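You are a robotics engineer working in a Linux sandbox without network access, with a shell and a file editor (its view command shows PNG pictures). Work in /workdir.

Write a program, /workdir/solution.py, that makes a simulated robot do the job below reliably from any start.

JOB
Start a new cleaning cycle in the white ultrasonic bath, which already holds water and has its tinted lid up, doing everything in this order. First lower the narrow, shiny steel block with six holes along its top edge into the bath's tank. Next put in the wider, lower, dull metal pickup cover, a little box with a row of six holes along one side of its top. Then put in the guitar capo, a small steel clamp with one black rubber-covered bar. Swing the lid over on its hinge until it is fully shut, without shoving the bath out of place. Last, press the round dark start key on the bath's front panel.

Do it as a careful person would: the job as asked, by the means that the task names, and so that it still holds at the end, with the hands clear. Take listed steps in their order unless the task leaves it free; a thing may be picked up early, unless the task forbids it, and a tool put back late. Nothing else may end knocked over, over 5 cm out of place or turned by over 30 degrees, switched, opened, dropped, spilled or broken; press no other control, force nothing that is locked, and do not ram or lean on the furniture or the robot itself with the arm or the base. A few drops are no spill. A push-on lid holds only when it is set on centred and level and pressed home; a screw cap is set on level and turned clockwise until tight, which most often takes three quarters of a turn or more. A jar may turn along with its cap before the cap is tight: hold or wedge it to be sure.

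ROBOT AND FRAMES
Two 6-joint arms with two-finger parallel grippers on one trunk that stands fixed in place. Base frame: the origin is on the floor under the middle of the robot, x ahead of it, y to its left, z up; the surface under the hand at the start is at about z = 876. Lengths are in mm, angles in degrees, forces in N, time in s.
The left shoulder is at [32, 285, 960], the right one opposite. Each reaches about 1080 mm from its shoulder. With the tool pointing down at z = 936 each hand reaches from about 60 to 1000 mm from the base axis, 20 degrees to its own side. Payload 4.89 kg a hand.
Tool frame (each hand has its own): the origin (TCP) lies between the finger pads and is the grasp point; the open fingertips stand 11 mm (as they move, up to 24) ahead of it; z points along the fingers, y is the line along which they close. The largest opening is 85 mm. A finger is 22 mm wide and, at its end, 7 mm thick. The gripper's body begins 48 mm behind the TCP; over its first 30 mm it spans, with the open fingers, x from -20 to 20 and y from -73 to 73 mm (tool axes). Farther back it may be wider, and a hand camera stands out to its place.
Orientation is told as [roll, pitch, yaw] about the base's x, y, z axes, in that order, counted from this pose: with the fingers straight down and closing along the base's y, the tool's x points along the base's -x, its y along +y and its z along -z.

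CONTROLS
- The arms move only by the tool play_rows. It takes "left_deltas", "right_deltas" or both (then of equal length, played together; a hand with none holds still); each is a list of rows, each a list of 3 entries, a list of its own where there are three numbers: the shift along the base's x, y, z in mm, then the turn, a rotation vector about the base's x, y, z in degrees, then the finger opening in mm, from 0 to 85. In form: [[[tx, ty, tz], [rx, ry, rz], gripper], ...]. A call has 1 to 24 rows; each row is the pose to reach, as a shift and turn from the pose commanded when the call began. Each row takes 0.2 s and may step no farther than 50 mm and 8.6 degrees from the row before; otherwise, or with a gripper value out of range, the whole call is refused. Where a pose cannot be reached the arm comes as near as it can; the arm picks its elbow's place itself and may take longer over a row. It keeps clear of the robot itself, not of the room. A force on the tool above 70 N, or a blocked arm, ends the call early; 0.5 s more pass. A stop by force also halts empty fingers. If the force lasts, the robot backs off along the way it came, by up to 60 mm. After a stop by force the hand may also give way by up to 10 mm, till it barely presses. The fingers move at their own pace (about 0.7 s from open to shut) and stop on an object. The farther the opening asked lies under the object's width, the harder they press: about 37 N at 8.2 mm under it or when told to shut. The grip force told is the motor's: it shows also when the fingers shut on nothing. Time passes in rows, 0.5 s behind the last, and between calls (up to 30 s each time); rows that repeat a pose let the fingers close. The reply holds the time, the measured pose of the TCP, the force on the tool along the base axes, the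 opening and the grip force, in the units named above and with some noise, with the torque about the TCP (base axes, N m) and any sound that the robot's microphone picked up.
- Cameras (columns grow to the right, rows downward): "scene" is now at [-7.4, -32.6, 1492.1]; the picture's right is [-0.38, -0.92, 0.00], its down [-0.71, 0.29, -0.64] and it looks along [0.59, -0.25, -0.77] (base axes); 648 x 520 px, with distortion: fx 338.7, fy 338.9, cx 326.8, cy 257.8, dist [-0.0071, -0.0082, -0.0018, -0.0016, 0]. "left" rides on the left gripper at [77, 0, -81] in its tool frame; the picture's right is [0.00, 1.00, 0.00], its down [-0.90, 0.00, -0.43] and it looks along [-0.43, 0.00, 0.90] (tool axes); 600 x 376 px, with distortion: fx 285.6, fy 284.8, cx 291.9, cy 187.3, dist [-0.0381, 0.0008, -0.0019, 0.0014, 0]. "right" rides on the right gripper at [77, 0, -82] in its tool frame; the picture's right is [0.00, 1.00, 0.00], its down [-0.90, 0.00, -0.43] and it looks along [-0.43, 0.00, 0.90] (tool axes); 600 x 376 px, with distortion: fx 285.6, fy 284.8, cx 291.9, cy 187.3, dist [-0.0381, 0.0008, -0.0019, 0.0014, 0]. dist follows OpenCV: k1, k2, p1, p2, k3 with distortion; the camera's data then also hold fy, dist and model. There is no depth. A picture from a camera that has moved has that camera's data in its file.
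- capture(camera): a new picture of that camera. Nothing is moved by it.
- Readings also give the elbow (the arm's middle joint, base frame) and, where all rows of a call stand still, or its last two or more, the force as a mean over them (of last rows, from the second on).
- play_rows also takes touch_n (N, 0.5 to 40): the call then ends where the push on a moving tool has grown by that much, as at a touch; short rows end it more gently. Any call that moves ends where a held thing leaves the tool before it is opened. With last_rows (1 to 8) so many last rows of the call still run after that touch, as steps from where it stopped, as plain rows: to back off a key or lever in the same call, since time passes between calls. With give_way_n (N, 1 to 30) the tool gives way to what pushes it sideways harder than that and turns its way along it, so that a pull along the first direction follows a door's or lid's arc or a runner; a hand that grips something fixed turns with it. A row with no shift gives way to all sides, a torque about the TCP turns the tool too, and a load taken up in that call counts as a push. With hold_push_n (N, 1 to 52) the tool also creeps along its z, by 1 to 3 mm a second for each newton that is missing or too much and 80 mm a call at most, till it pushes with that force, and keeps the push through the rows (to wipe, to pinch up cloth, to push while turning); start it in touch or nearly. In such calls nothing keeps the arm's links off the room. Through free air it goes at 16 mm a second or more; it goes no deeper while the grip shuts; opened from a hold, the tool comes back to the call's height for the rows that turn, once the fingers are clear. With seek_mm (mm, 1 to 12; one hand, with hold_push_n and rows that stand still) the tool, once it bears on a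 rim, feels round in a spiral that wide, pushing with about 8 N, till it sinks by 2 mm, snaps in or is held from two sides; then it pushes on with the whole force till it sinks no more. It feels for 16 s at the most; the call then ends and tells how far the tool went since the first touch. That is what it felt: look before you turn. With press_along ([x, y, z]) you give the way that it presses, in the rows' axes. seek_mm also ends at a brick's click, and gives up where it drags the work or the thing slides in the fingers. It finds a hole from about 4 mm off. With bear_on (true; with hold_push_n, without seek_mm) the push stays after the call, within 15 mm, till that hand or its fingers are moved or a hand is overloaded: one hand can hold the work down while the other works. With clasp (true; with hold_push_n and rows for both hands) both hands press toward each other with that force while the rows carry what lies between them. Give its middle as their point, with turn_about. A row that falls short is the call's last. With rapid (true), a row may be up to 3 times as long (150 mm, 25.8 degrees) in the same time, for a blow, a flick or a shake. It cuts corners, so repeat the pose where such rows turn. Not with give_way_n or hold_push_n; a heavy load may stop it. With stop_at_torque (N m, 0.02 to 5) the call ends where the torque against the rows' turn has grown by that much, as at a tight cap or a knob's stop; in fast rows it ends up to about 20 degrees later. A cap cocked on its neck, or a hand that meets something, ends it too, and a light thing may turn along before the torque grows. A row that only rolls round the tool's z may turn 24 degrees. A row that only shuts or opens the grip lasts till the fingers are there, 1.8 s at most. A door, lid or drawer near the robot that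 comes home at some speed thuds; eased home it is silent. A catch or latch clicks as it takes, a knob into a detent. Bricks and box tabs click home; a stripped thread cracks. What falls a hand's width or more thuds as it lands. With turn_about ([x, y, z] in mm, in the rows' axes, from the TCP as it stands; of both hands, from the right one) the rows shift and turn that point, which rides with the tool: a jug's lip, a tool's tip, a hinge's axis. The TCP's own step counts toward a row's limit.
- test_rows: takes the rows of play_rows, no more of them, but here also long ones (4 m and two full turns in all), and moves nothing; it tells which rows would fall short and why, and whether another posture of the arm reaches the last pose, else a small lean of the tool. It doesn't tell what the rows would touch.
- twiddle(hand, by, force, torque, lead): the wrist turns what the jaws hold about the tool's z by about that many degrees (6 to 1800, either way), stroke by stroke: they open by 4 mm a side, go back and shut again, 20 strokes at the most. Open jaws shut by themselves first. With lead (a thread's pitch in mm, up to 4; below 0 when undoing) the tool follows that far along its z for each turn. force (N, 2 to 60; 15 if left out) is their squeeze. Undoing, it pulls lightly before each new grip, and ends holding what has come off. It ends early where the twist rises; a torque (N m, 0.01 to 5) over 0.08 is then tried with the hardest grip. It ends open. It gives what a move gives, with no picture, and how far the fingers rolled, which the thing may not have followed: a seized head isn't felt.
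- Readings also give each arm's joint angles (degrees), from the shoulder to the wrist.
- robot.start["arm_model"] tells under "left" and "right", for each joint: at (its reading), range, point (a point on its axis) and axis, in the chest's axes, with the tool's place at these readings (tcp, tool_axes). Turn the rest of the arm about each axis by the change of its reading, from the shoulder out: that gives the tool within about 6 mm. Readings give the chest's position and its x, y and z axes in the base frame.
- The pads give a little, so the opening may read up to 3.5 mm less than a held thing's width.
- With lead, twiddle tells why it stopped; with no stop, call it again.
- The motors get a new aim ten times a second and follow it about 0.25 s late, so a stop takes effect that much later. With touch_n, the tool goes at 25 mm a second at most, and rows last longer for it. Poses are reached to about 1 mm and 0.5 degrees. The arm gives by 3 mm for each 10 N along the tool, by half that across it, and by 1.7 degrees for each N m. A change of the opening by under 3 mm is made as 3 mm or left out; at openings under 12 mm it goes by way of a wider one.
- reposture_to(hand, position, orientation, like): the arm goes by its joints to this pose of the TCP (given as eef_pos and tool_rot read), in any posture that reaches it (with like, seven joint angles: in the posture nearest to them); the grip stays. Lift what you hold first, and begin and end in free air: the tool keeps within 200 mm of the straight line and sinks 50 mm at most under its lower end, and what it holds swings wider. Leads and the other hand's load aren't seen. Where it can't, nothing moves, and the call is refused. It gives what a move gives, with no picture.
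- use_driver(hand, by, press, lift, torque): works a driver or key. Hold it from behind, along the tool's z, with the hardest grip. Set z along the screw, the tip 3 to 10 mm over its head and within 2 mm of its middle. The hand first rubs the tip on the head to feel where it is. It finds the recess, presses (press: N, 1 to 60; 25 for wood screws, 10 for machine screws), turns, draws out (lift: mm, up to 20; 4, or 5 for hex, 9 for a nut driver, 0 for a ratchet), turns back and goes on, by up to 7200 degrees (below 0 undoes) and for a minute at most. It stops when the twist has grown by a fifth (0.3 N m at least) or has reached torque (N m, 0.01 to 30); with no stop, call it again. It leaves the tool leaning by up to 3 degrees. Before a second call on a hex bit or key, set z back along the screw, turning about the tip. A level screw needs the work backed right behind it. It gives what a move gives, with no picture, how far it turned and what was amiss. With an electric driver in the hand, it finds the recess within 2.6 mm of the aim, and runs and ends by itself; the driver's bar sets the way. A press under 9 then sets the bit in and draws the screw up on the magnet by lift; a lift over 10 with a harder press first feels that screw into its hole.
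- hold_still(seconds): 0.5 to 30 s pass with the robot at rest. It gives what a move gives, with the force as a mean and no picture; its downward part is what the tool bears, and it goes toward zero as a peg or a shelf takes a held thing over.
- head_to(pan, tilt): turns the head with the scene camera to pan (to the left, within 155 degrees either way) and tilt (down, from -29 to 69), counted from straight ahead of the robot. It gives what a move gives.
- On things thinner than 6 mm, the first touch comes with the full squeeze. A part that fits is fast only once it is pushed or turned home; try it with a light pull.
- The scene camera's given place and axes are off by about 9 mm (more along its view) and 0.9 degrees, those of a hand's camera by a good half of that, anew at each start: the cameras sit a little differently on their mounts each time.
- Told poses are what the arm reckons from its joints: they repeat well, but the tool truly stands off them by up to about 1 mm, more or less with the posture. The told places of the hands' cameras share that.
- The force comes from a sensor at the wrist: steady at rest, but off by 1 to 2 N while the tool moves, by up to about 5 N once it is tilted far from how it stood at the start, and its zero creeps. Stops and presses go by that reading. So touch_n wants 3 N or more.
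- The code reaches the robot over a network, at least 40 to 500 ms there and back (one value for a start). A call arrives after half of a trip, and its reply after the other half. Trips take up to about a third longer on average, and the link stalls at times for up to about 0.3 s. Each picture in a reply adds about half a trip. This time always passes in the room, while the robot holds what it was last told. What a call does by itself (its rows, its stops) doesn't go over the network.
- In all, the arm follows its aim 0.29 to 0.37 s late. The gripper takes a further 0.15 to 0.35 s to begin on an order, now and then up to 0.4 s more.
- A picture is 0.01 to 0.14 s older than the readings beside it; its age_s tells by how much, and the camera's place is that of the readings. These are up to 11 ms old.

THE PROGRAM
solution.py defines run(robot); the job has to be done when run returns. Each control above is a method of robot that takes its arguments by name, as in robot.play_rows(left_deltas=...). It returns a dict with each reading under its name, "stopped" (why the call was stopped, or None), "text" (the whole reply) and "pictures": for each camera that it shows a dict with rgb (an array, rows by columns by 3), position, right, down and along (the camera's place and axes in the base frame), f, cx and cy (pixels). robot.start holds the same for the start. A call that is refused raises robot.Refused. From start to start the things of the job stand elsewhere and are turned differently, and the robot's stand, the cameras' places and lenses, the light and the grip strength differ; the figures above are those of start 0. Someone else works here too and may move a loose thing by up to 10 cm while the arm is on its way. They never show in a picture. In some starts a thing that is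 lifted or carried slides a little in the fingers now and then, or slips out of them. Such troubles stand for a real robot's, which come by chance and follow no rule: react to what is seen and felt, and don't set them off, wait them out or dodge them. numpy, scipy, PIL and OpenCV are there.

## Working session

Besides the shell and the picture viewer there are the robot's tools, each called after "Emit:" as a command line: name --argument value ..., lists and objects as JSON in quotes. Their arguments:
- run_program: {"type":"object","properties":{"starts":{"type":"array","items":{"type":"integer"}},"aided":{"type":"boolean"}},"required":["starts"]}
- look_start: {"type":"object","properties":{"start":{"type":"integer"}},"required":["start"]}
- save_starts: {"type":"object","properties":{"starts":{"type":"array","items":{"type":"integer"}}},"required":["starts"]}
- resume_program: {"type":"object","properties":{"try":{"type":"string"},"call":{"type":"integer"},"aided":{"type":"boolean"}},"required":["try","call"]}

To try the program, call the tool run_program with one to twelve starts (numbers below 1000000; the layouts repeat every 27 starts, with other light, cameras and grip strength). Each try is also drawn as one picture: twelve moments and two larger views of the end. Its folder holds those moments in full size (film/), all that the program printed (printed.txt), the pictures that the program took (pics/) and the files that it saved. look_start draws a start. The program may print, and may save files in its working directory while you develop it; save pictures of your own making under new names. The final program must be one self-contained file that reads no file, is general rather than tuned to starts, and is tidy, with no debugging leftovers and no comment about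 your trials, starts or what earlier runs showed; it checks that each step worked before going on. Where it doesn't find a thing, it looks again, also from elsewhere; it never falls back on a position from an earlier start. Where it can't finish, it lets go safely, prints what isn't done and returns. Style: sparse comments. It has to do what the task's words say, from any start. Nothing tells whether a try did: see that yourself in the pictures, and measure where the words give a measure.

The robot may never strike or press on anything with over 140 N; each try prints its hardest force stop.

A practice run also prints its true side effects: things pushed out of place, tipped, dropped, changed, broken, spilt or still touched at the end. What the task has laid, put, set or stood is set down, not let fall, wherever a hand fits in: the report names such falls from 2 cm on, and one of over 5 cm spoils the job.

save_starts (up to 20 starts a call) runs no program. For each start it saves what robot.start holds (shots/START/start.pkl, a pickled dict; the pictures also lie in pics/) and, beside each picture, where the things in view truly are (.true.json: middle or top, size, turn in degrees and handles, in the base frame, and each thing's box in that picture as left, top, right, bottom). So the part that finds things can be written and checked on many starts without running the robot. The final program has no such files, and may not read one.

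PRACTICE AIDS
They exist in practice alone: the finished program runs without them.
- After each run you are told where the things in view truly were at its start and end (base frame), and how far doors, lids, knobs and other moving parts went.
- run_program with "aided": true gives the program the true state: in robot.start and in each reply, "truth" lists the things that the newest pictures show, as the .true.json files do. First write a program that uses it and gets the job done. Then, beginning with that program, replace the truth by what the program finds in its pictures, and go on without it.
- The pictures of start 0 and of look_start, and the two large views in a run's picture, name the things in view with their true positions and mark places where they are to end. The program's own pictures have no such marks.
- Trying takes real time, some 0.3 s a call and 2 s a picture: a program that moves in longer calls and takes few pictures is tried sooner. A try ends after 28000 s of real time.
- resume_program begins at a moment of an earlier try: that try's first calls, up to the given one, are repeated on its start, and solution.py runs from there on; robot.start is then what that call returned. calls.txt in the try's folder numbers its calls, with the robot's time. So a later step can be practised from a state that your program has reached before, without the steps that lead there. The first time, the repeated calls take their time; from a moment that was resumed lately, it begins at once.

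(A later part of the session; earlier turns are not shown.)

```bash
cd /workdir; cat src/d_job.py
```

```text
# The job

STEREO = [(-25, -25), (20, 0), (-25, 25)]
SEARCH_SPOTS = [(max(x, 0.75 * abs(y) - 60), y) for x in (250, 490) for y in range(-950, 600, 235)]
TANK_ENDS = {BLOCK: 1, COVER: -1, CAPO: 0}
GOOD_LIKENESS, FAIR_LIKENESS = 0.5, 0.35


@dataclass
class Hold:
    """A part in the fingers; offset leads from the TCP to its foot, at zero yaw, while the hand leans so."""
    part: Part
    width: float
    lean: float
    offset: np.ndarray
    turn: float


class Job:
    def __init__(self, robot):
        self.robot, self.main, self.helper = robot, Hand(robot, "left"), Hand(robot, "right")
        self.bench, self.seen, self.failed_grasps = NOMINAL_BENCH, {}, []
        self.before_grasp, self.dropped, self.toppled = {}, {}, {}
        self.vantages = itertools.cycle([(375, (0, 0)), (345, (40, 80)), (400, (20, 40))])
        self.bath = self.front_view = self.tank = self.lane = self.lane_views = self.at_tank = None

    def park(self, hand):
        rest = pose([360, hand.sign * 560, self.bench + 370])
        if np.abs(hand.pose - rest).max() > 10:
            hand.move(at_height(hand.pose, max(hand.pose[2], self.bench + 200)), rest)

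    def take(self, hand):
        """Clears the other hand away and, the first time, calibrates this one's camera."""
        self.park(self.helper if hand is self.main else self.main)
        for y in (100, 0, 200) if hand is self.main else (430, 300, 150):
            if hand.mount is not None:
                break
            centre, views = np.array([425, hand.sign * y, self.bench]), []
            for dx, dy, z, yaw, lean in ((0, 0, 275, 0, 0), (-40, 60, 225, -70, 0), (60, -40, 205, 0, -30),
                                         (0, -60, 245, 70, 10), (-40, 20, 205, 10, 25)):
                stop = pose(centre + [dx, dy, z], yaw, lean)
                if hand.reaches(stop):
                    hand.move(stop, stop)
                    views.append(hand.look())
            if len(views) > 3 and (result := calibrate(views, centre)):
                hand.mount = result[0]
                if hand is self.main:
                    self.bench = result[1]
                for view in views:
                    self.seen.update({part.name: part.foot for part in find_boxes([view], centre, 380)})
        if hand.mount is None:
            raise Trouble(f"the {hand.side} camera could not be calibrated")
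        return hand

    def nearer_hand(self, spot):
        return self.main if spot[1] * self.main.sign > -330 else self.helper

    # The bath

    def search_bath(self, lid_up=True):
        hand = self.take(self.main)
        hand.opening = 85.0
        for y, yaw in ((150, 0), (250, 20), (0, -20), (-250, -20)):
            stop = pose([480, y * hand.sign, self.bench + 285], yaw * hand.sign, 35)
            if hand.reaches(*hand.route(stop)):
                hand.move(*hand.route(stop), stop)
                match, bath = find_bath(hand.look(), self.bench, lid_up)
                if match > 0.3:
                    self.bath = bath
                    hand.move(*[bath.pose([-230, 0, 215], 25)] * 2)
                    self.front_view = hand.look()
                    if self.sight_bath(self.front_view, 0.5, lid_up):
                        return
        raise Trouble("the bath is not to be seen")

    def sight_bath(self, view, least, lid_up=True):
        match, bath = find_bath(view, self.bench, lid_up, self.bath)
        if match > least:
            self.bath = bath
        return match > least

    def overview(self):
        hand = self.take(self.main)
        hand.opening = 85.0
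        stop = self.bath.pose([-120, 0, 280], 45)
        way = [self.bath.pose([-80, 0, 190], hand.pose[4])] if hand.pose[2] < self.bench + 190 else []
        hand.move(*way, stop, stop)
        return hand.look()

    def survey(self):
        """Finds the bath, notes how its tank looks, and picks the clearest lane toward it."""
        self.search_bath()
        view = self.overview()
        if not self.sight_bath(view, 0.7):
            raise Trouble("the open tank is not to be seen")
        self.tank = tank_shades(view, self.bath)
        views = self.main.views_over(self.bath.foot + [-340, 30, 0], 335, STEREO)
        if not views:
            raise Trouble("the way to the bath is out of reach")
        clutter = Clutter(surface_points(views, self.bench), self.bench)
        lanes = [self.bath.foot + [[x, y, 0] for x in range(-460, -230, 10)]
                 for y in sorted(range(-80, 140, 5), key=abs)]
        lane = max(lanes, key=lambda lane: min(50, clutter.tree.query(lane, k=[10])[0].min()))
        height = max(self.bench + 60, *(clutter.tallest(point, 110) + 25 for point in lane))
        self.lane, self.lane_views = [np.r_[point[:2], height] for point in lane[[0, -1]]], views

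    def least_lean(self, leans, route):
        for lean in leans:
            if self.main.reaches(*route(lean)):
                return lean
        raise Trouble("the bath is out of reach")

    def tank_lean(self):
        return self.least_lean(range(23, 38, 2), lambda lean: [self.bath.pose(point, lean) for point in (
            [-200, 0, 200], [8, 48, 172], [8, -20, 152], [12, -35, 85])])

    def tank_filled(self):
        """Whether something new has come into the tank."""
        view = self.overview()
        self.sight_bath(view, 0.7)
        shades = tank_shades(view, self.bath)
        filled = changed_share(self.tank, shades) > 0.055
        if filled:
            self.tank = shades
        return filled

    # Finding and taking parts

    def find(self, name, views, spot, half):
        if not views:
            return None
        part = find_part(name, views, spot, half)
        if not part and name in self.dropped:
            last, (earlier, former) = self.seen[name], self.before_grasp[name]
            if len(views) > 1 and (np.abs(self.bath.local(last)[:2] - [FRONT_RIM, 0]) < [50, 70]).all():
                part = find_on_rim(self.dropped[name], views, self.bath)
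            if not part and name in self.toppled:
                part = find_toppled(name, views, last, self.bath, self.toppled[name], self.lane_views + earlier, former)
        if part and (part.on_rim or self.bath.leaves_room(part.foot)):
            self.seen[name] = part.foot
            return part
        return None

    def search(self, name):
        near = self.seen.get(name, np.array([400, -650] if name == CAPO else [250, 0]))
        height, offset = next(self.vantages)
        spots = SEARCH_SPOTS + [self.bath.foot[:2] + [-270, -30]] * (name in self.dropped)
        for count, spot in enumerate(sorted(spots, key=lambda spot: np.linalg.norm(spot - near[:2]))):
            if count == 3 and name in self.dropped and name not in self.toppled:
                self.toppled[name] = GOOD_LIKENESS
                return
            spot = np.array([*spot, self.bench])
            if self.find(name, self.take(self.nearer_hand(spot)).views_over(spot, height, [offset]), spot, 330):
                return
        if name in self.toppled:
            self.toppled[name] = FAIR_LIKENESS
        raise Trouble(f"the {name} is not to be seen")

    def inspect(self, name, hand):
        last = self.seen[name]
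        spot = np.array([min(last[0], self.bath.foot[0] - 110), last[1], self.bench])
        views = self.take(hand).views_over(spot, 335, STEREO)
        part = self.find(name, views, spot, 200)
        if not part:
            self.search(name)
        elif np.linalg.norm((part.foot - last)[:2]) < 45:
            if name not in self.dropped:
                self.before_grasp[name] = views, part.foot
            return part, Clutter(np.vstack([surface_points(views, self.bench), self.bath.top()]), part.foot[2], part)
        return None, None

    def plan(self, hand, part, clutter, choices, leans):
        options = []
        for (rank, grip), reverse, lean in itertools.product(enumerate(choices), (False, True), leans):
            target = grasp_pose(part, grip, reverse, lean)
            room, headroom = clutter.room(target, grip.width + grip.play)
            failures = sum(np.linalg.norm((target - failed)[:2]) < 12 and abs(wrap(target[3] - failed[3], 180)) < 20
                           for failed in self.failed_grasps)
            if room > 2.5 and headroom > 6 and failures < 2:
                cost = 5 * rank + 15 * failures + 0.03 * abs(target[3]) + 0.1 * lean
                options.append((cost - min(room, 12) - 0.6 * min(headroom, 20), target, (grip, reverse, lean)))
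        for _, target, option in sorted(options, key=lambda option: option[0]):
            if hand.reaches(*hand.route(shifted(target, -6 * UP))):
                return option
        return None

    def sight_again(self, hand, part):
        close = find_part(part.name, [hand.look()], part.foot, 70)
        twist = close and wrap(close.yaw - part.yaw, 180 if part.name == BLOCK else 360)
        if not close or np.linalg.norm((close.foot - part.foot)[:2]) > 9 or abs(twist) > 9:
            raise Trouble(f"the {part.name} is not where it was")
        return replace(part, foot=np.r_[close.foot[:2], part.foot[2]], yaw=part.yaw + twist)

    def pick(self, hand, part, grip, reverse, lean):
        hand.opening = grip.width + grip.play
        above = shifted(grasp_pose(part, grip, reverse, lean), (55 if grip.width > 10 else 105) * UP)
        self.failed_grasps.append(above)
        hand.move(*hand.route(above), above)
        if not (part.toppled or part.on_rim):
            part = self.sight_again(hand, part)
        target = grasp_pose(part, grip, reverse, lean)
        hand.move(shifted(target, 50 * UP), speed=60)
        touched = hand.feel(shifted(target, 5 * UP if grip.bite < 5 else 0))
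        if grip.bite < 5 and not touched:
            hand.feel(shifted(target, -8 * UP), speed=6, touch=3)
            sunk = hand.pose[2] + heel(hand.opening, lean)[2] - part.foot[2]
            touched = sunk > 5.5
            if not touched:
                part = replace(part, foot=part.foot + sunk * UP)
                hand.move(shifted(target, sunk * UP), speed=30)
        if touched:
            raise Trouble(f"the fingers met something beside the {part.name}")
        hand.grip(0)
        if not hand.holds(grip.width):
            hand.grip(grip.width + grip.play)
            raise Trouble(f"the grip on the {part.name} missed")
        self.failed_grasps.pop()
        here = hand.pose
        offset = (part.foot - here[:3]) @ about_z(here[3])
        offset[1] = (part.foot - target[:3]) @ about_z(target[3])[:, 1]
        hand.held = Hold(part, grip.width, lean, offset, part.yaw - target[3])

    def lift(self, hand, clutter):
        part = hand.held.part
        rise = max(60, clutter.tallest(part.foot, 140) + 30 - part.foot[2])
        hand.move(*[shifted(hand.pose, z * UP) for z in (5, 15, 35, rise)], speed=130)

    def free_spot(self, hand):
        middle = np.array([390.0, 0.0, self.bench])
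        views = hand.views_over(middle, 335, STEREO)
        if not views:
            raise Trouble("the middle of the bench is out of reach")
        clutter = Clutter(surface_points(views, self.bench), self.bench)
        spots = (level_grid(np.zeros(3), 60, 10) * [1, 2, 1] + middle).reshape(-1, 3)
        room = np.minimum(clutter.tree.query(spots, k=[25])[0][:, 0], 130)
        return spots[np.argmax(room - 0.1 * np.linalg.norm(spots - middle, axis=1))]

    def set_down(self, hand, spot, yaws):
        """Draws the held part back to the bench's clear front strip, carries it to a spot and lets go at the touch."""
        held = hand.held
        for yaw in yaws:
            target = pose(spot - about_z(yaw) @ held.offset, yaw, held.lean)
            over = at_height(target, max(hand.pose[2], target[2] + 60))
            start = at_height(hand.pose, over[2])
            way = [start, np.r_[min(start[0], max(target[0], 430)), 0.75 * start[1:] + 0.25 * over[1:]], over]
            if hand.reaches(*way, target):
                break
        hand.move(*way, over, shifted(target, 25 * UP), speed=200)
        if not hand.feel(shifted(target, 9 * UP), touch=3):
            hand.feel(shifted(target, -8 * UP), speed=8, touch=3)
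        hand.release(16)
        self.seen[held.part.name] = spot
        hand.move(shifted(hand.pose, 40 * UP), speed=60)

    def drag_clear(self, hand, part, clutter):
        """Draws a part that leaves no room for a grip to a freer place, with the shut fingertips on its top."""
        shift = clutter.way_out(part.foot)
        if not shift.any():
            return False
        for point, yaw, lean in itertools.product(drag_points(part), (0, -30, 30, -60, 60), (16, 24, 32, 40)):
            start = pose(point - about_z(yaw) @ heel(0, lean), yaw, lean)
            room, headroom = clutter.room(start, 0)
            if room > 4.5 and headroom > 8 and hand.reaches(*hand.route(start), shifted(start, shift)):
                hand.grip(0)
                hand.move(*hand.route(shifted(start, 40 * UP)))
                if hand.feel(shifted(start, -part.size[2] * UP), speed=15):
                    hand.play(hand.path([shifted(hand.pose, shift)], 5, 8), hold_push_n=9, press_along=[0, 0, -1])
                    self.dropped[part.name], self.seen[part.name] = part, part.foot + shift
                hand.move(shifted(hand.pose, 50 * UP), speed=60)
                return True
        return False

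    def fetch(self, name, lean):
        """Ends with the part in the main hand, held across and at the lean that the tank needs."""
        hand = None
        for count in range(8):
            if name not in self.seen:
                self.search(name)
            hand = hand or self.nearer_hand(self.seen[name])
            part, clutter = self.inspect(name, hand)
            if not part:
                hand = None
            elif hand is self.main and (option := self.plan(hand, part, clutter, grips(part)[:1], [lean])):
                self.pick(hand, part, *option)
                return self.lift(hand, clutter)
            elif option := self.plan(hand, part, clutter, grips(part), (0, 8, 16, 24)):
                spot = self.free_spot(hand)
                self.pick(hand, part, *option)
                self.lift(hand, clutter)
                yaws = wrap(np.array([0, 180, 45, -45, 135, -135]) - hand.held.turn)
                self.set_down(hand, spot, sorted(yaws, key=abs))
                hand = None
            elif (name in self.dropped or count > 1) and self.drag_clear(hand, part, clutter):
                hand = None
            else:
                hand = self.helper if hand is self.main else self.main
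        raise Trouble(f"no way to take the {name}")

    # The steps

    def lower(self, name, slot):
        """Carries the held part down the lane and sets it on the tank's floor."""
        def foot_at(x, y, z):
            return self.bath.pose(np.array([x, y, z]) - held.offset, held.lean)

        hand, held = self.main, self.main.held
        x, _, z = self.bath.local(hand.pose) + held.offset
        way = [foot_at(*point[:2], max(point[2], z)) for point in map(self.bath.local, self.lane) if point[0] > x - 50]
        hand.move(*way, *[foot_at(-140, 0.3 * slot, 120)] * 2, speed=200)
        if not hand.holds(held.width):
            raise Trouble(f"the {name} has shifted in the fingers")
        if panel_match(hand.look(), self.front_view, self.bath) < 0.55:
            self.lane = None
            raise Trouble("the bath is not where it was")
        self.at_tank = name
        hand.move(foot_at(-110, 0.3 * slot, 118), *[foot_at(4, slot, 116)] * 2, foot_at(4, slot, 94), speed=130)
        for y, highest in ((slot, 12), (slot - 4, 22), (slot + 3, 22), (-8, 42)):
            start = self.bath.local(hand.pose)[2] + held.offset[2]
            if not hand.feel(foot_at(4, y, start), foot_at(4, y, TANK_FLOOR + 9)):
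                hand.feel(foot_at(4, y, TANK_FLOOR - 9), speed=8, touch=3)
            if self.bath.local(hand.pose)[2] + held.offset[2] - TANK_FLOOR < highest:
                return hand.release(5)
            hand.move(shifted(hand.pose, 7 * UP), speed=40)
        raise Trouble(f"the {name} did not go down into the tank")

    def make_room(self, name, lean):
        """Slides a wide part to the tank's end with shut fingers, which leaves the middle free for the capo."""
        def heel_at(y, z):
            return self.bath.pose(np.array([6, end * y, TANK_FLOOR + z]) - heel(0, lean), lean)

        hand, end = self.main, TANK_ENDS[name]
        hand.move(at_height(hand.pose, heel_at(0, 28)[2]), speed=40)
        hand.grip(0)
        blocked = hand.feel(heel_at(-24.5, 28), heel_at(-24.5, 6))
        height = hand.pose[2] - heel_at(0, 0)[2] + 1 if blocked else 6
        if height < 17:
            hand.move(heel_at(-24.5, height), speed=40)
            for touch in (5, 5, 5) if name == BLOCK else (3.5,):
                if not hand.feel(heel_at(19, height), speed=20, touch=touch):
                    break
            hand.move(shifted(hand.pose, about_z(self.bath.yaw) @ [0, -6 * end, 6]), speed=40)

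    def fell_in(self, name):
        spot = self.bath.point([-150, 0, 0])
        return not self.find(name, self.take(self.main).views_over(spot, 335, STEREO), spot, 200) and self.tank_filled()

    def load(self, name):
        if self.at_tank == name and self.fell_in(name):
            return print(f"The {name} lies in the tank.")
        if not self.lane:
            self.survey()
        hand, lean = self.main, self.tank_lean()
        self.fetch(name, lean)
        end, wide = TANK_ENDS[name], hand.held.width > 25
        self.lower(name, end * (13 if wide else 50) if end else 6.5)
        if end and wide:
            self.make_room(name, lean)
        hand.move(at_height(hand.pose, self.bench + TANK_RIM + 12 - heel(0, lean)[2]), speed=60)
        if not self.tank_filled():
            raise Trouble(f"the {name} does not show in the tank")

    def swing_lid(self, angle):
        """Draws the lid over by its right half, which keeps the wrist away from the bench's left end."""
        def heel_at(angle, radius, lean):
            point = HINGE + turn([0, angle, 0]) @ [-radius, -62, 0]
            return self.bath.pose(point - about_z(yaw) @ heel(0, lean), lean, yaw)

        hand, yaw = self.main, -12
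        lean = self.least_lean(range(45, 76, 3), lambda lean: [
            heel_at(angle - 10, 170, lean), heel_at(angle + 17, 160, lean), heel_at(angle + 19, 120, lean)])
        hand.grip(0)
        hand.move(heel_at(angle - 10, 165, lean), heel_at(angle + 14, 152, lean), heel_at(angle + 16, 120, lean),
                  speed=100)
        hand.move(*[heel_at(step, 118, lean) for step in np.linspace(angle + 6, 10, 9)], speed=40)
        hand.feel(heel_at(-2, 118, lean), speed=6, touch=3)
        hand.move(shifted(hand.pose, 35 * UP), speed=60)

    def shut_lid(self):
        hand, view = self.main, self.overview()
        if self.sight_bath(view, 0.5):
            match, angle = lid_angle(view, self.bath, np.arange(40, 104, 0.5))
            if match > 0.2:
                self.swing_lid(angle)
        hand.opening = 85.0
        hand.move(*[self.bath.pose([-110, 0, 200], 30)] * 2)
        view = hand.look()
        if not self.sight_bath(view, 0.4, False):
            self.search_bath(False)
            raise Trouble("the bath is not where it was")
        match, angle = lid_angle(view, self.bath, np.arange(-4, 40, 0.5))
        if match < 0.62 or angle > 2:
            raise Trouble("the lid is not shut")

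    def press_key(self):
        lean, yaw = 35, -12
        corner = about_z(yaw) @ attitude(0, lean) @ [-11, 5, tip_length(0)]

        def corner_at(depth):
            return self.bath.pose(KEY + [depth, 0, 0] - corner, lean, yaw)

        hand = self.take(self.main)
        hand.opening = 85.0
        hand.move(*[self.bath.pose([-160, -20, 150], 35)] * 2)
        if not self.sight_bath(hand.look(), 0.4, False):
            self.search_bath(False)
            raise Trouble("the bath is not where it was")
        hand.grip(0)
        hand.move(shifted(corner_at(-30), 40 * UP), corner_at(-25), speed=70)
        hand.play([corner_at(-25)] * 3)
        free, clicked, bottom = hand.read("wrist_force"), False, 6
        hand.feel(corner_at(-4), speed=12, touch=3)
        for depth in np.arange(self.bath.local(hand.pose)[0] - self.bath.local(corner_at(0))[0], 9, 0.6):
            hand.play([corner_at(depth)] * 3)
            push = (free - hand.read("wrist_force")) @ about_z(self.bath.yaw)[:, 0]
            if not clicked and "click" in hand.reading["text"]:
                clicked, bottom = True, depth + 2.3
            if depth > bottom or push > (3.2 if clicked else 4.5):
                break
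        hand.move(corner_at(-30), shifted(corner_at(-40), 60 * UP), self.bath.pose([-200, 0, 200], 30), speed=80)
        if not clicked:
            raise Trouble("the key did not click")

    def recover(self):
        """Brings both hands up into free air, and what they hold back onto the bench."""
        for hand in (self.main, self.helper):
            if hand.pose[2] < self.bench + 165:
                hand.move(at_height(hand.pose, self.bench + 170), speed=70)
            x, y, _ = self.bath.local(hand.pose) if self.bath else (-999, 0, 0)
            if x > -200 and abs(y) < 200:
                hand.move(shifted(hand.pose, about_z(self.bath.yaw) @ [-220 - x, 0, 0]), speed=120)
            if hand.held:
                self.set_down(hand, hand.held.part.foot, [wrap(hand.held.part.yaw - hand.held.turn)])

    def attempt(self, step, tries):
        bumped = False
        for _ in range(tries):
            try:
                self.recover()
                step()
                return True
            except (Trouble, self.robot.Refused) as trouble:
                print(f"Trouble: {trouble}.")
                if isinstance(trouble, Slip):
                    self.dropped[trouble.part.name] = trouble.part
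                    self.seen[trouble.part.name] = trouble.part.foot
                if isinstance(trouble, Bump):
                    if bumped:
                        break
                    bumped = True
        return False

    def leave(self):
        self.main.opening = self.helper.opening = 85.0
        self.park(self.main)
        self.park(self.helper)


def run(robot):
    job = Job(robot)
    steps = [(f"putting in the {name}", functools.partial(job.load, name), 10) for name in (BLOCK, COVER, CAPO)]
    steps += [("shutting the lid", job.shut_lid, 4), ("pressing the start key", job.press_key, 3)]
    while steps and job.attempt(*steps[0][1:]):
        steps.pop(0)
    job.attempt(job.leave, 3)
    print("Not done: " + ", ".join(step[0] for step in steps) + "." if steps else "Done.")
```

```bash
cd /workdir; cat src/a_head.py src/c_hand.py
```

```text
"""Loads the ultrasonic bath with the block, the pickup cover and the capo, shuts its lid and presses start.

Lengths are in mm and angles in degrees. A hand pose is (x, y, z, yaw, lean, roll); with lean the fingers
point ahead. The bath's frame stands on the bench under its middle, x toward its back and y to the left.
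"""
import functools
import itertools
from dataclasses import dataclass, replace

import cv2
import numpy as np
from scipy import ndimage
from scipy.optimize import least_squares, minimize
from scipy.spatial import cKDTree
from scipy.spatial.transform import Rotation

BLOCK, COVER, CAPO = "steel block", "pickup cover", "capo"
SIZES = {BLOCK: (70, 14, 36), COVER: (70, 38, 18), CAPO: (74, 39, 10)}
TOPPLED_SIZES = {BLOCK: [(70, 36, 14), (70, 14, 36)], COVER: [(70, 38, 18), (70, 18, 38)], CAPO: [(72, 10, 24)]}
HOLE_PITCH, COVER_HOLES_Y = 10.5, 9.3
# The capo from above, as strokes: a line and its width.
CAPO_STEEL = [
    ([(-35, -17.5), (9.5, -18.4)], 2.8),
    ([(-22, -14), (-22.5, -25)], 3.2),
    ([(-24.5, -27.7), (-21, -27.7)], 6),
    ([(-31, -17), (-30.3, -8), (-28.5, 0), (-25.5, 7), (-21.5, 12.5), (-16, 16), (-11, 17), (-9, 16.7)], 2.8),
    ([(-29, 9.5), (-25.5, 7), (-18, 0.3), (-10, -4.5), (0, -8), (8, -9), (14, -8.8)], 2.8)]
CAPO_RUBBER = [([(-5, 14.4), (14, 2), (32.8, -13.7)], 7.3)]
CAPO_LINES_Z = 7.0

BATH_HALF = (67.5, 95.0)
KEY = np.array([-70.0, -50.0, 25.7])
DISPLAY = np.array([-67.5, 30.0, 25.0])
HINGE = np.array([68.0, 0.0, 108.0])
TANK_FLOOR, TANK_RIM, FRONT_RIM = 49.0, 105.0, -56.0

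NOMINAL_BENCH = 876.0
CAMERA_IN_TOOL = np.array([77.0, 0.0, -81.0])
UP = np.array([0.0, 0.0, 1.0])


class Trouble(Exception):
    pass


class Bump(Trouble):
    pass


class Slip(Trouble):
    def __init__(self, part):
        super().__init__(f"the {part.name} slipped out of the fingers")
        self.part = part


# Geometry

def turn(vector):
    return Rotation.from_rotvec(np.radians(vector)).as_matrix()


def about_z(angle):
    return turn([0, 0, angle])


def heading(vector):
    return float(np.degrees(np.arctan2(vector[1], vector[0])))


def wrap(angle, period=360):
    return (angle + period / 2) % period - period / 2


def attitude(yaw, lean, roll=0.0):
    return Rotation.from_euler("xyz", [roll, -lean, yaw], degrees=True).as_matrix() @ np.diag([-1.0, 1.0, -1.0])


def pose(point, yaw=0.0, lean=0.0):
    return np.array([*point, yaw, lean, 0.0], float)


def shifted(start, shift):
    return np.r_[start[:3] + shift, start[3:]]


def at_height(start, z):
    return np.r_[start[:2], z, start[3:]]


def tip_length(opening):
    return 23.7 - 57 * (1 - np.sqrt(1 - ((opening / 2 - 6) / 57) ** 2))


def heel(opening, lean):
    """From the TCP to the lowest edge of the fingertips, at zero yaw."""
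    return attitude(0, lean) @ [11, 0, tip_length(opening)]


def level_grid(centre, half, step):
    ticks = np.arange(-half, half + step / 2, step)
    x, y = np.meshgrid(ticks, ticks)
    return np.stack([x, y, 0 * x], -1) + centre


def lying(yaw, flipped=False):
    return about_z(yaw) @ turn([180 * flipped, 0, 0])


@dataclass
class Part:
    name: str
    foot: np.ndarray
    yaw: float
    size: tuple
    flipped: bool = False
    toppled: bool = False
    on_rim: bool = False


@dataclass
class Bath:
    foot: np.ndarray
    yaw: float

    def point(self, local):
        return self.foot + local @ about_z(self.yaw).T

    def local(self, point):
        return (point[:3] - self.foot) @ about_z(self.yaw)

    def covers(self, point):
        return (np.abs(self.local(point)[:2]) < BATH_HALF).all()

    def leaves_room(self, point):
        """Whether a hand can come at a place on the bench; tall tools stand to the bath's left."""
        x, y, _ = point - self.foot
        return not self.covers(point) and (x < -300 or y < 160)

    def top(self):
        points = self.point(level_grid(TANK_RIM * UP, 100, 5).reshape(-1, 3))
        return points[[self.covers(point) for point in points]]

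    def pose(self, local, lean, yaw=0.0):
        return pose(self.point(local), self.yaw + yaw, lean)


# Grasps

@dataclass
class Grip:
    """Where the pads take a part, in its own frame; bite is the height of their lowest edge over its foot."""
    point: tuple
    angle: float
    width: float
    bite: float
    play: float = 18.0
    creep: float = 6.0


def grips(part):
    """The first grip lies across the part, as the tank needs it; others only serve to move it."""
    if part.name == CAPO and not part.toppled:
        return [Grip((-6, 0), 0, 39, 1.5), Grip((33, -13.9), -40, 7.3, 1.5, play=11, creep=0)]
    length, width, height = part.size
    bite = max(2.0, height - 11)
    return [Grip((x, 0), 0, width, bite) for x in (0, -20, 20)] + [Grip((0, 0), 90, length, bite, play=14)]


def drag_points(part):
    """Where a fingertip may bear on a part's top; on the capo only its bar, since the jaw would swing."""
    points = [(25, -7.3)] if part.name == CAPO and not part.toppled else [(0, 0), (-25, 0), (25, 0)]
    return [part.foot + lying(part.yaw, part.flipped) @ [*point, 0] + part.size[2] * UP for point in points]


def grasp_pose(part, grip, reverse, lean):
    axes = lying(part.yaw, part.flipped)
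    yaw = wrap(heading(axes @ about_z(grip.angle)[:, 0]) + 180 * reverse)
    lowest = np.array([grip.creep * min(1, lean / 20) - 11, 0, grip.bite])
    return pose(part.foot + axes @ [*grip.point, 0] + about_z(yaw) @ (lowest - heel(grip.width, lean)), yaw, lean)


@functools.cache
def gripper_points(opening):
    gap, tip = opening / 2, tip_length(opening)
    boxes = [(-11, 11, gap, gap + 7.5, tip - 6.5, tip), (-11, 11, gap, gap + 13.5, -20, tip - 6.5),
             (-17, 17, gap, gap + 32, -45, -20), (-20, 20, 0, 72, -100, -45), (-40, 40, 0, 40, -190, -100),
             (20, 100, 0, 22, -118, -82), (-55, -20, 0, 14, -122, -82)]
    points = np.array([point for box in boxes for point in itertools.product(
        *(np.linspace(low, high, 2 + int((high - low) / 9)) for low, high in zip(box[::2], box[1::2])))])
    return np.vstack([points, points * [1, -1, 1]])


class Clutter:
    """Whatever stands about a part, taken as solid down to the ground."""

    def __init__(self, points, ground, part=None):
        points = points[points[:, 2] > ground + 8]
        if part:
            local = np.abs((points - part.foot) @ about_z(part.yaw)) - np.multiply(part.size, [0.5, 0.5, 1])
            points = points[(local > [9, 17 if part.name == CAPO else 11, 14]).any(1)]
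        self.tops, self.ground = points, ground
        columns = np.vstack([points - drop * UP for drop in range(0, 200, 7)])
        self.tree = cKDTree(columns[columns[:, 2] > ground])

    def room(self, target, opening):
        """The clearance of the whole gripper, and of its parts behind the pads."""
        points = gripper_points(opening)
        gaps = self.tree.query(points @ attitude(*target[3:]).T + target[:3], k=[4], distance_upper_bound=40)[0][:, 0]
        return min(gaps.min(), 40), min(gaps[points[:, 2] < -10].min(), 40)

    def way_out(self, foot):
        """A short slide to the freest place nearby that comes no nearer to anything on its way."""
        shifts = level_grid(np.zeros(3), 70, 10).reshape(-1, 3)
        shifts = shifts[foot[0] + shifts[:, 0] >= min(foot[0], 280)]
        ways = foot + 8 * UP + np.linspace(0 * shifts, shifts, 8)
        room = np.minimum(self.tree.query(ways, k=[10])[0][..., 0], 100)
        gain = room[-1] - 0.15 * np.linalg.norm(shifts, axis=1)
        return shifts[np.argmax(np.where(room.min(0) > room[0] - 4, gain, -np.inf))]

    def tallest(self, near, radius):
        heights = np.sort(self.tops[np.linalg.norm(self.tops[:, :2] - near[:2], axis=1) < radius, 2])
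        return heights[-20] if len(heights) >= 20 else self.ground


# Hands

class Hand:
    def __init__(self, robot, side):
        self.robot, self.side, self.sign = robot, side, 1 if side == "left" else -1
        self.reading, self.opening, self.mount, self.held = robot.start, 85.0, None, None

    def read(self, name):
        return np.array(self.reading[f"{self.side}_{name}"], float)

    @property
    def pose(self):
        roll, pitch, yaw = self.read("tool_rot")
        return np.r_[self.read("eef_pos"), yaw, -pitch, roll]

    def rows(self, poses):
        here = self.pose
        turns = [Rotation.from_matrix(attitude(*p[3:]) @ attitude(*here[3:]).T).as_rotvec(degrees=True) for p in poses]
        return {f"{self.side}_deltas": [[(p[:3] - here[:3]).tolist(), rotation.tolist(), float(min(self.opening, 85))]
                                        for p, rotation in zip(poses, turns)]}

    def path(self, targets, shift, rotation):
        path = []
        for start, end in itertools.pairwise([self.pose, *targets]):
            count = max(np.linalg.norm((end - start)[:3]) / shift, np.linalg.norm((end - start)[3:]) / rotation, 1)
            path += list(np.linspace(start, end, int(np.ceil(count)) + 1)[1:])
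        return path

    def reaches(self, *targets):
        if max(abs(target[3]) for target in targets) > 165:
            return False
        return "fall short" not in self.robot.test_rows(**self.rows(self.path(targets, 600, 45)[:24]))["text"]

    def play(self, poses, **options):
        start = self.pose[:3]
        self.reading = self.robot.play_rows(**self.rows(poses), **options)
        if "leant on" in self.reading["text"]:
            print(f"Warning: the {self.side} arm leant on something.")
        stopped = self.reading["stopped"] or ""
        if self.held and ("left the tool" in stopped or self.read("grip_width") < 0.4 * self.held.width):
            held, self.held, back = self.held, None, start - self.pose[:3]
            place = self.pose[:3] + back * 60 / max(60, np.linalg.norm(back))
            raise Slip(replace(held.part, foot=place, yaw=self.pose[3] + held.turn))
        return not stopped and np.abs(self.pose - poses[-1]).max() < 5

    def move(self, *targets, speed=170.0):
        path = self.path(targets, speed / 5, 8)
        for first in range(0, len(path), 22):
            if not self.play(path[first:first + 22]):
                if self.reading["stopped"]:
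                    raise Bump(f"the {self.side} hand {self.reading['stopped']}")
                raise Trouble(f"the {self.side} hand fell short")

    def feel(self, *targets, speed=25.0, touch=4.0):
        """Moves gently, and tells whether something stopped it."""
        path = self.path(targets, speed / 5, 3)
        return not all(self.play(path[first:first + 22], touch_n=touch) for first in range(0, len(path), 22))

    def route(self, target):
        height = max(self.pose[2], target[2], NOMINAL_BENCH + 200)
        return at_height(self.pose, max(self.pose[2], NOMINAL_BENCH + 200)), at_height(target, height), target

    def grip(self, opening):
        self.opening = opening
        self.play([self.pose] * 3)

    def release(self, gap):
        width, self.held = self.held.width, None
        self.grip(width + gap)

    def holds(self, width):
        return abs(self.read("grip_width") - width) < 3.5

    def look(self):
        picture = self.robot.capture(camera=self.side)["pictures"][self.side]
        mount = np.zeros(6) if self.mount is None else self.mount
        return View(picture, mount, self.read("grip_width"), bool(self.held))

    def views_over(self, spot, height, offsets):
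        """Pictures of a spot from above, from as upright a pose as the arm allows."""
        self.opening = 85.0
        for lean in (0, 12, 24, 36):
            camera = spot + height * np.array([-np.tan(np.radians(lean + 10)), 0, 1])
            stops = [pose(camera - attitude(0, lean) @ CAMERA_IN_TOOL + [*offset, 0], 0, lean) for offset in offsets]
            if self.reaches(*self.route(stops[0]), *stops[1:]):
                views = []
                for stop in stops:
                    self.move(*([stop] if views else self.route(stop)), stop)
                    views.append(self.look())
                return views
        return []
```

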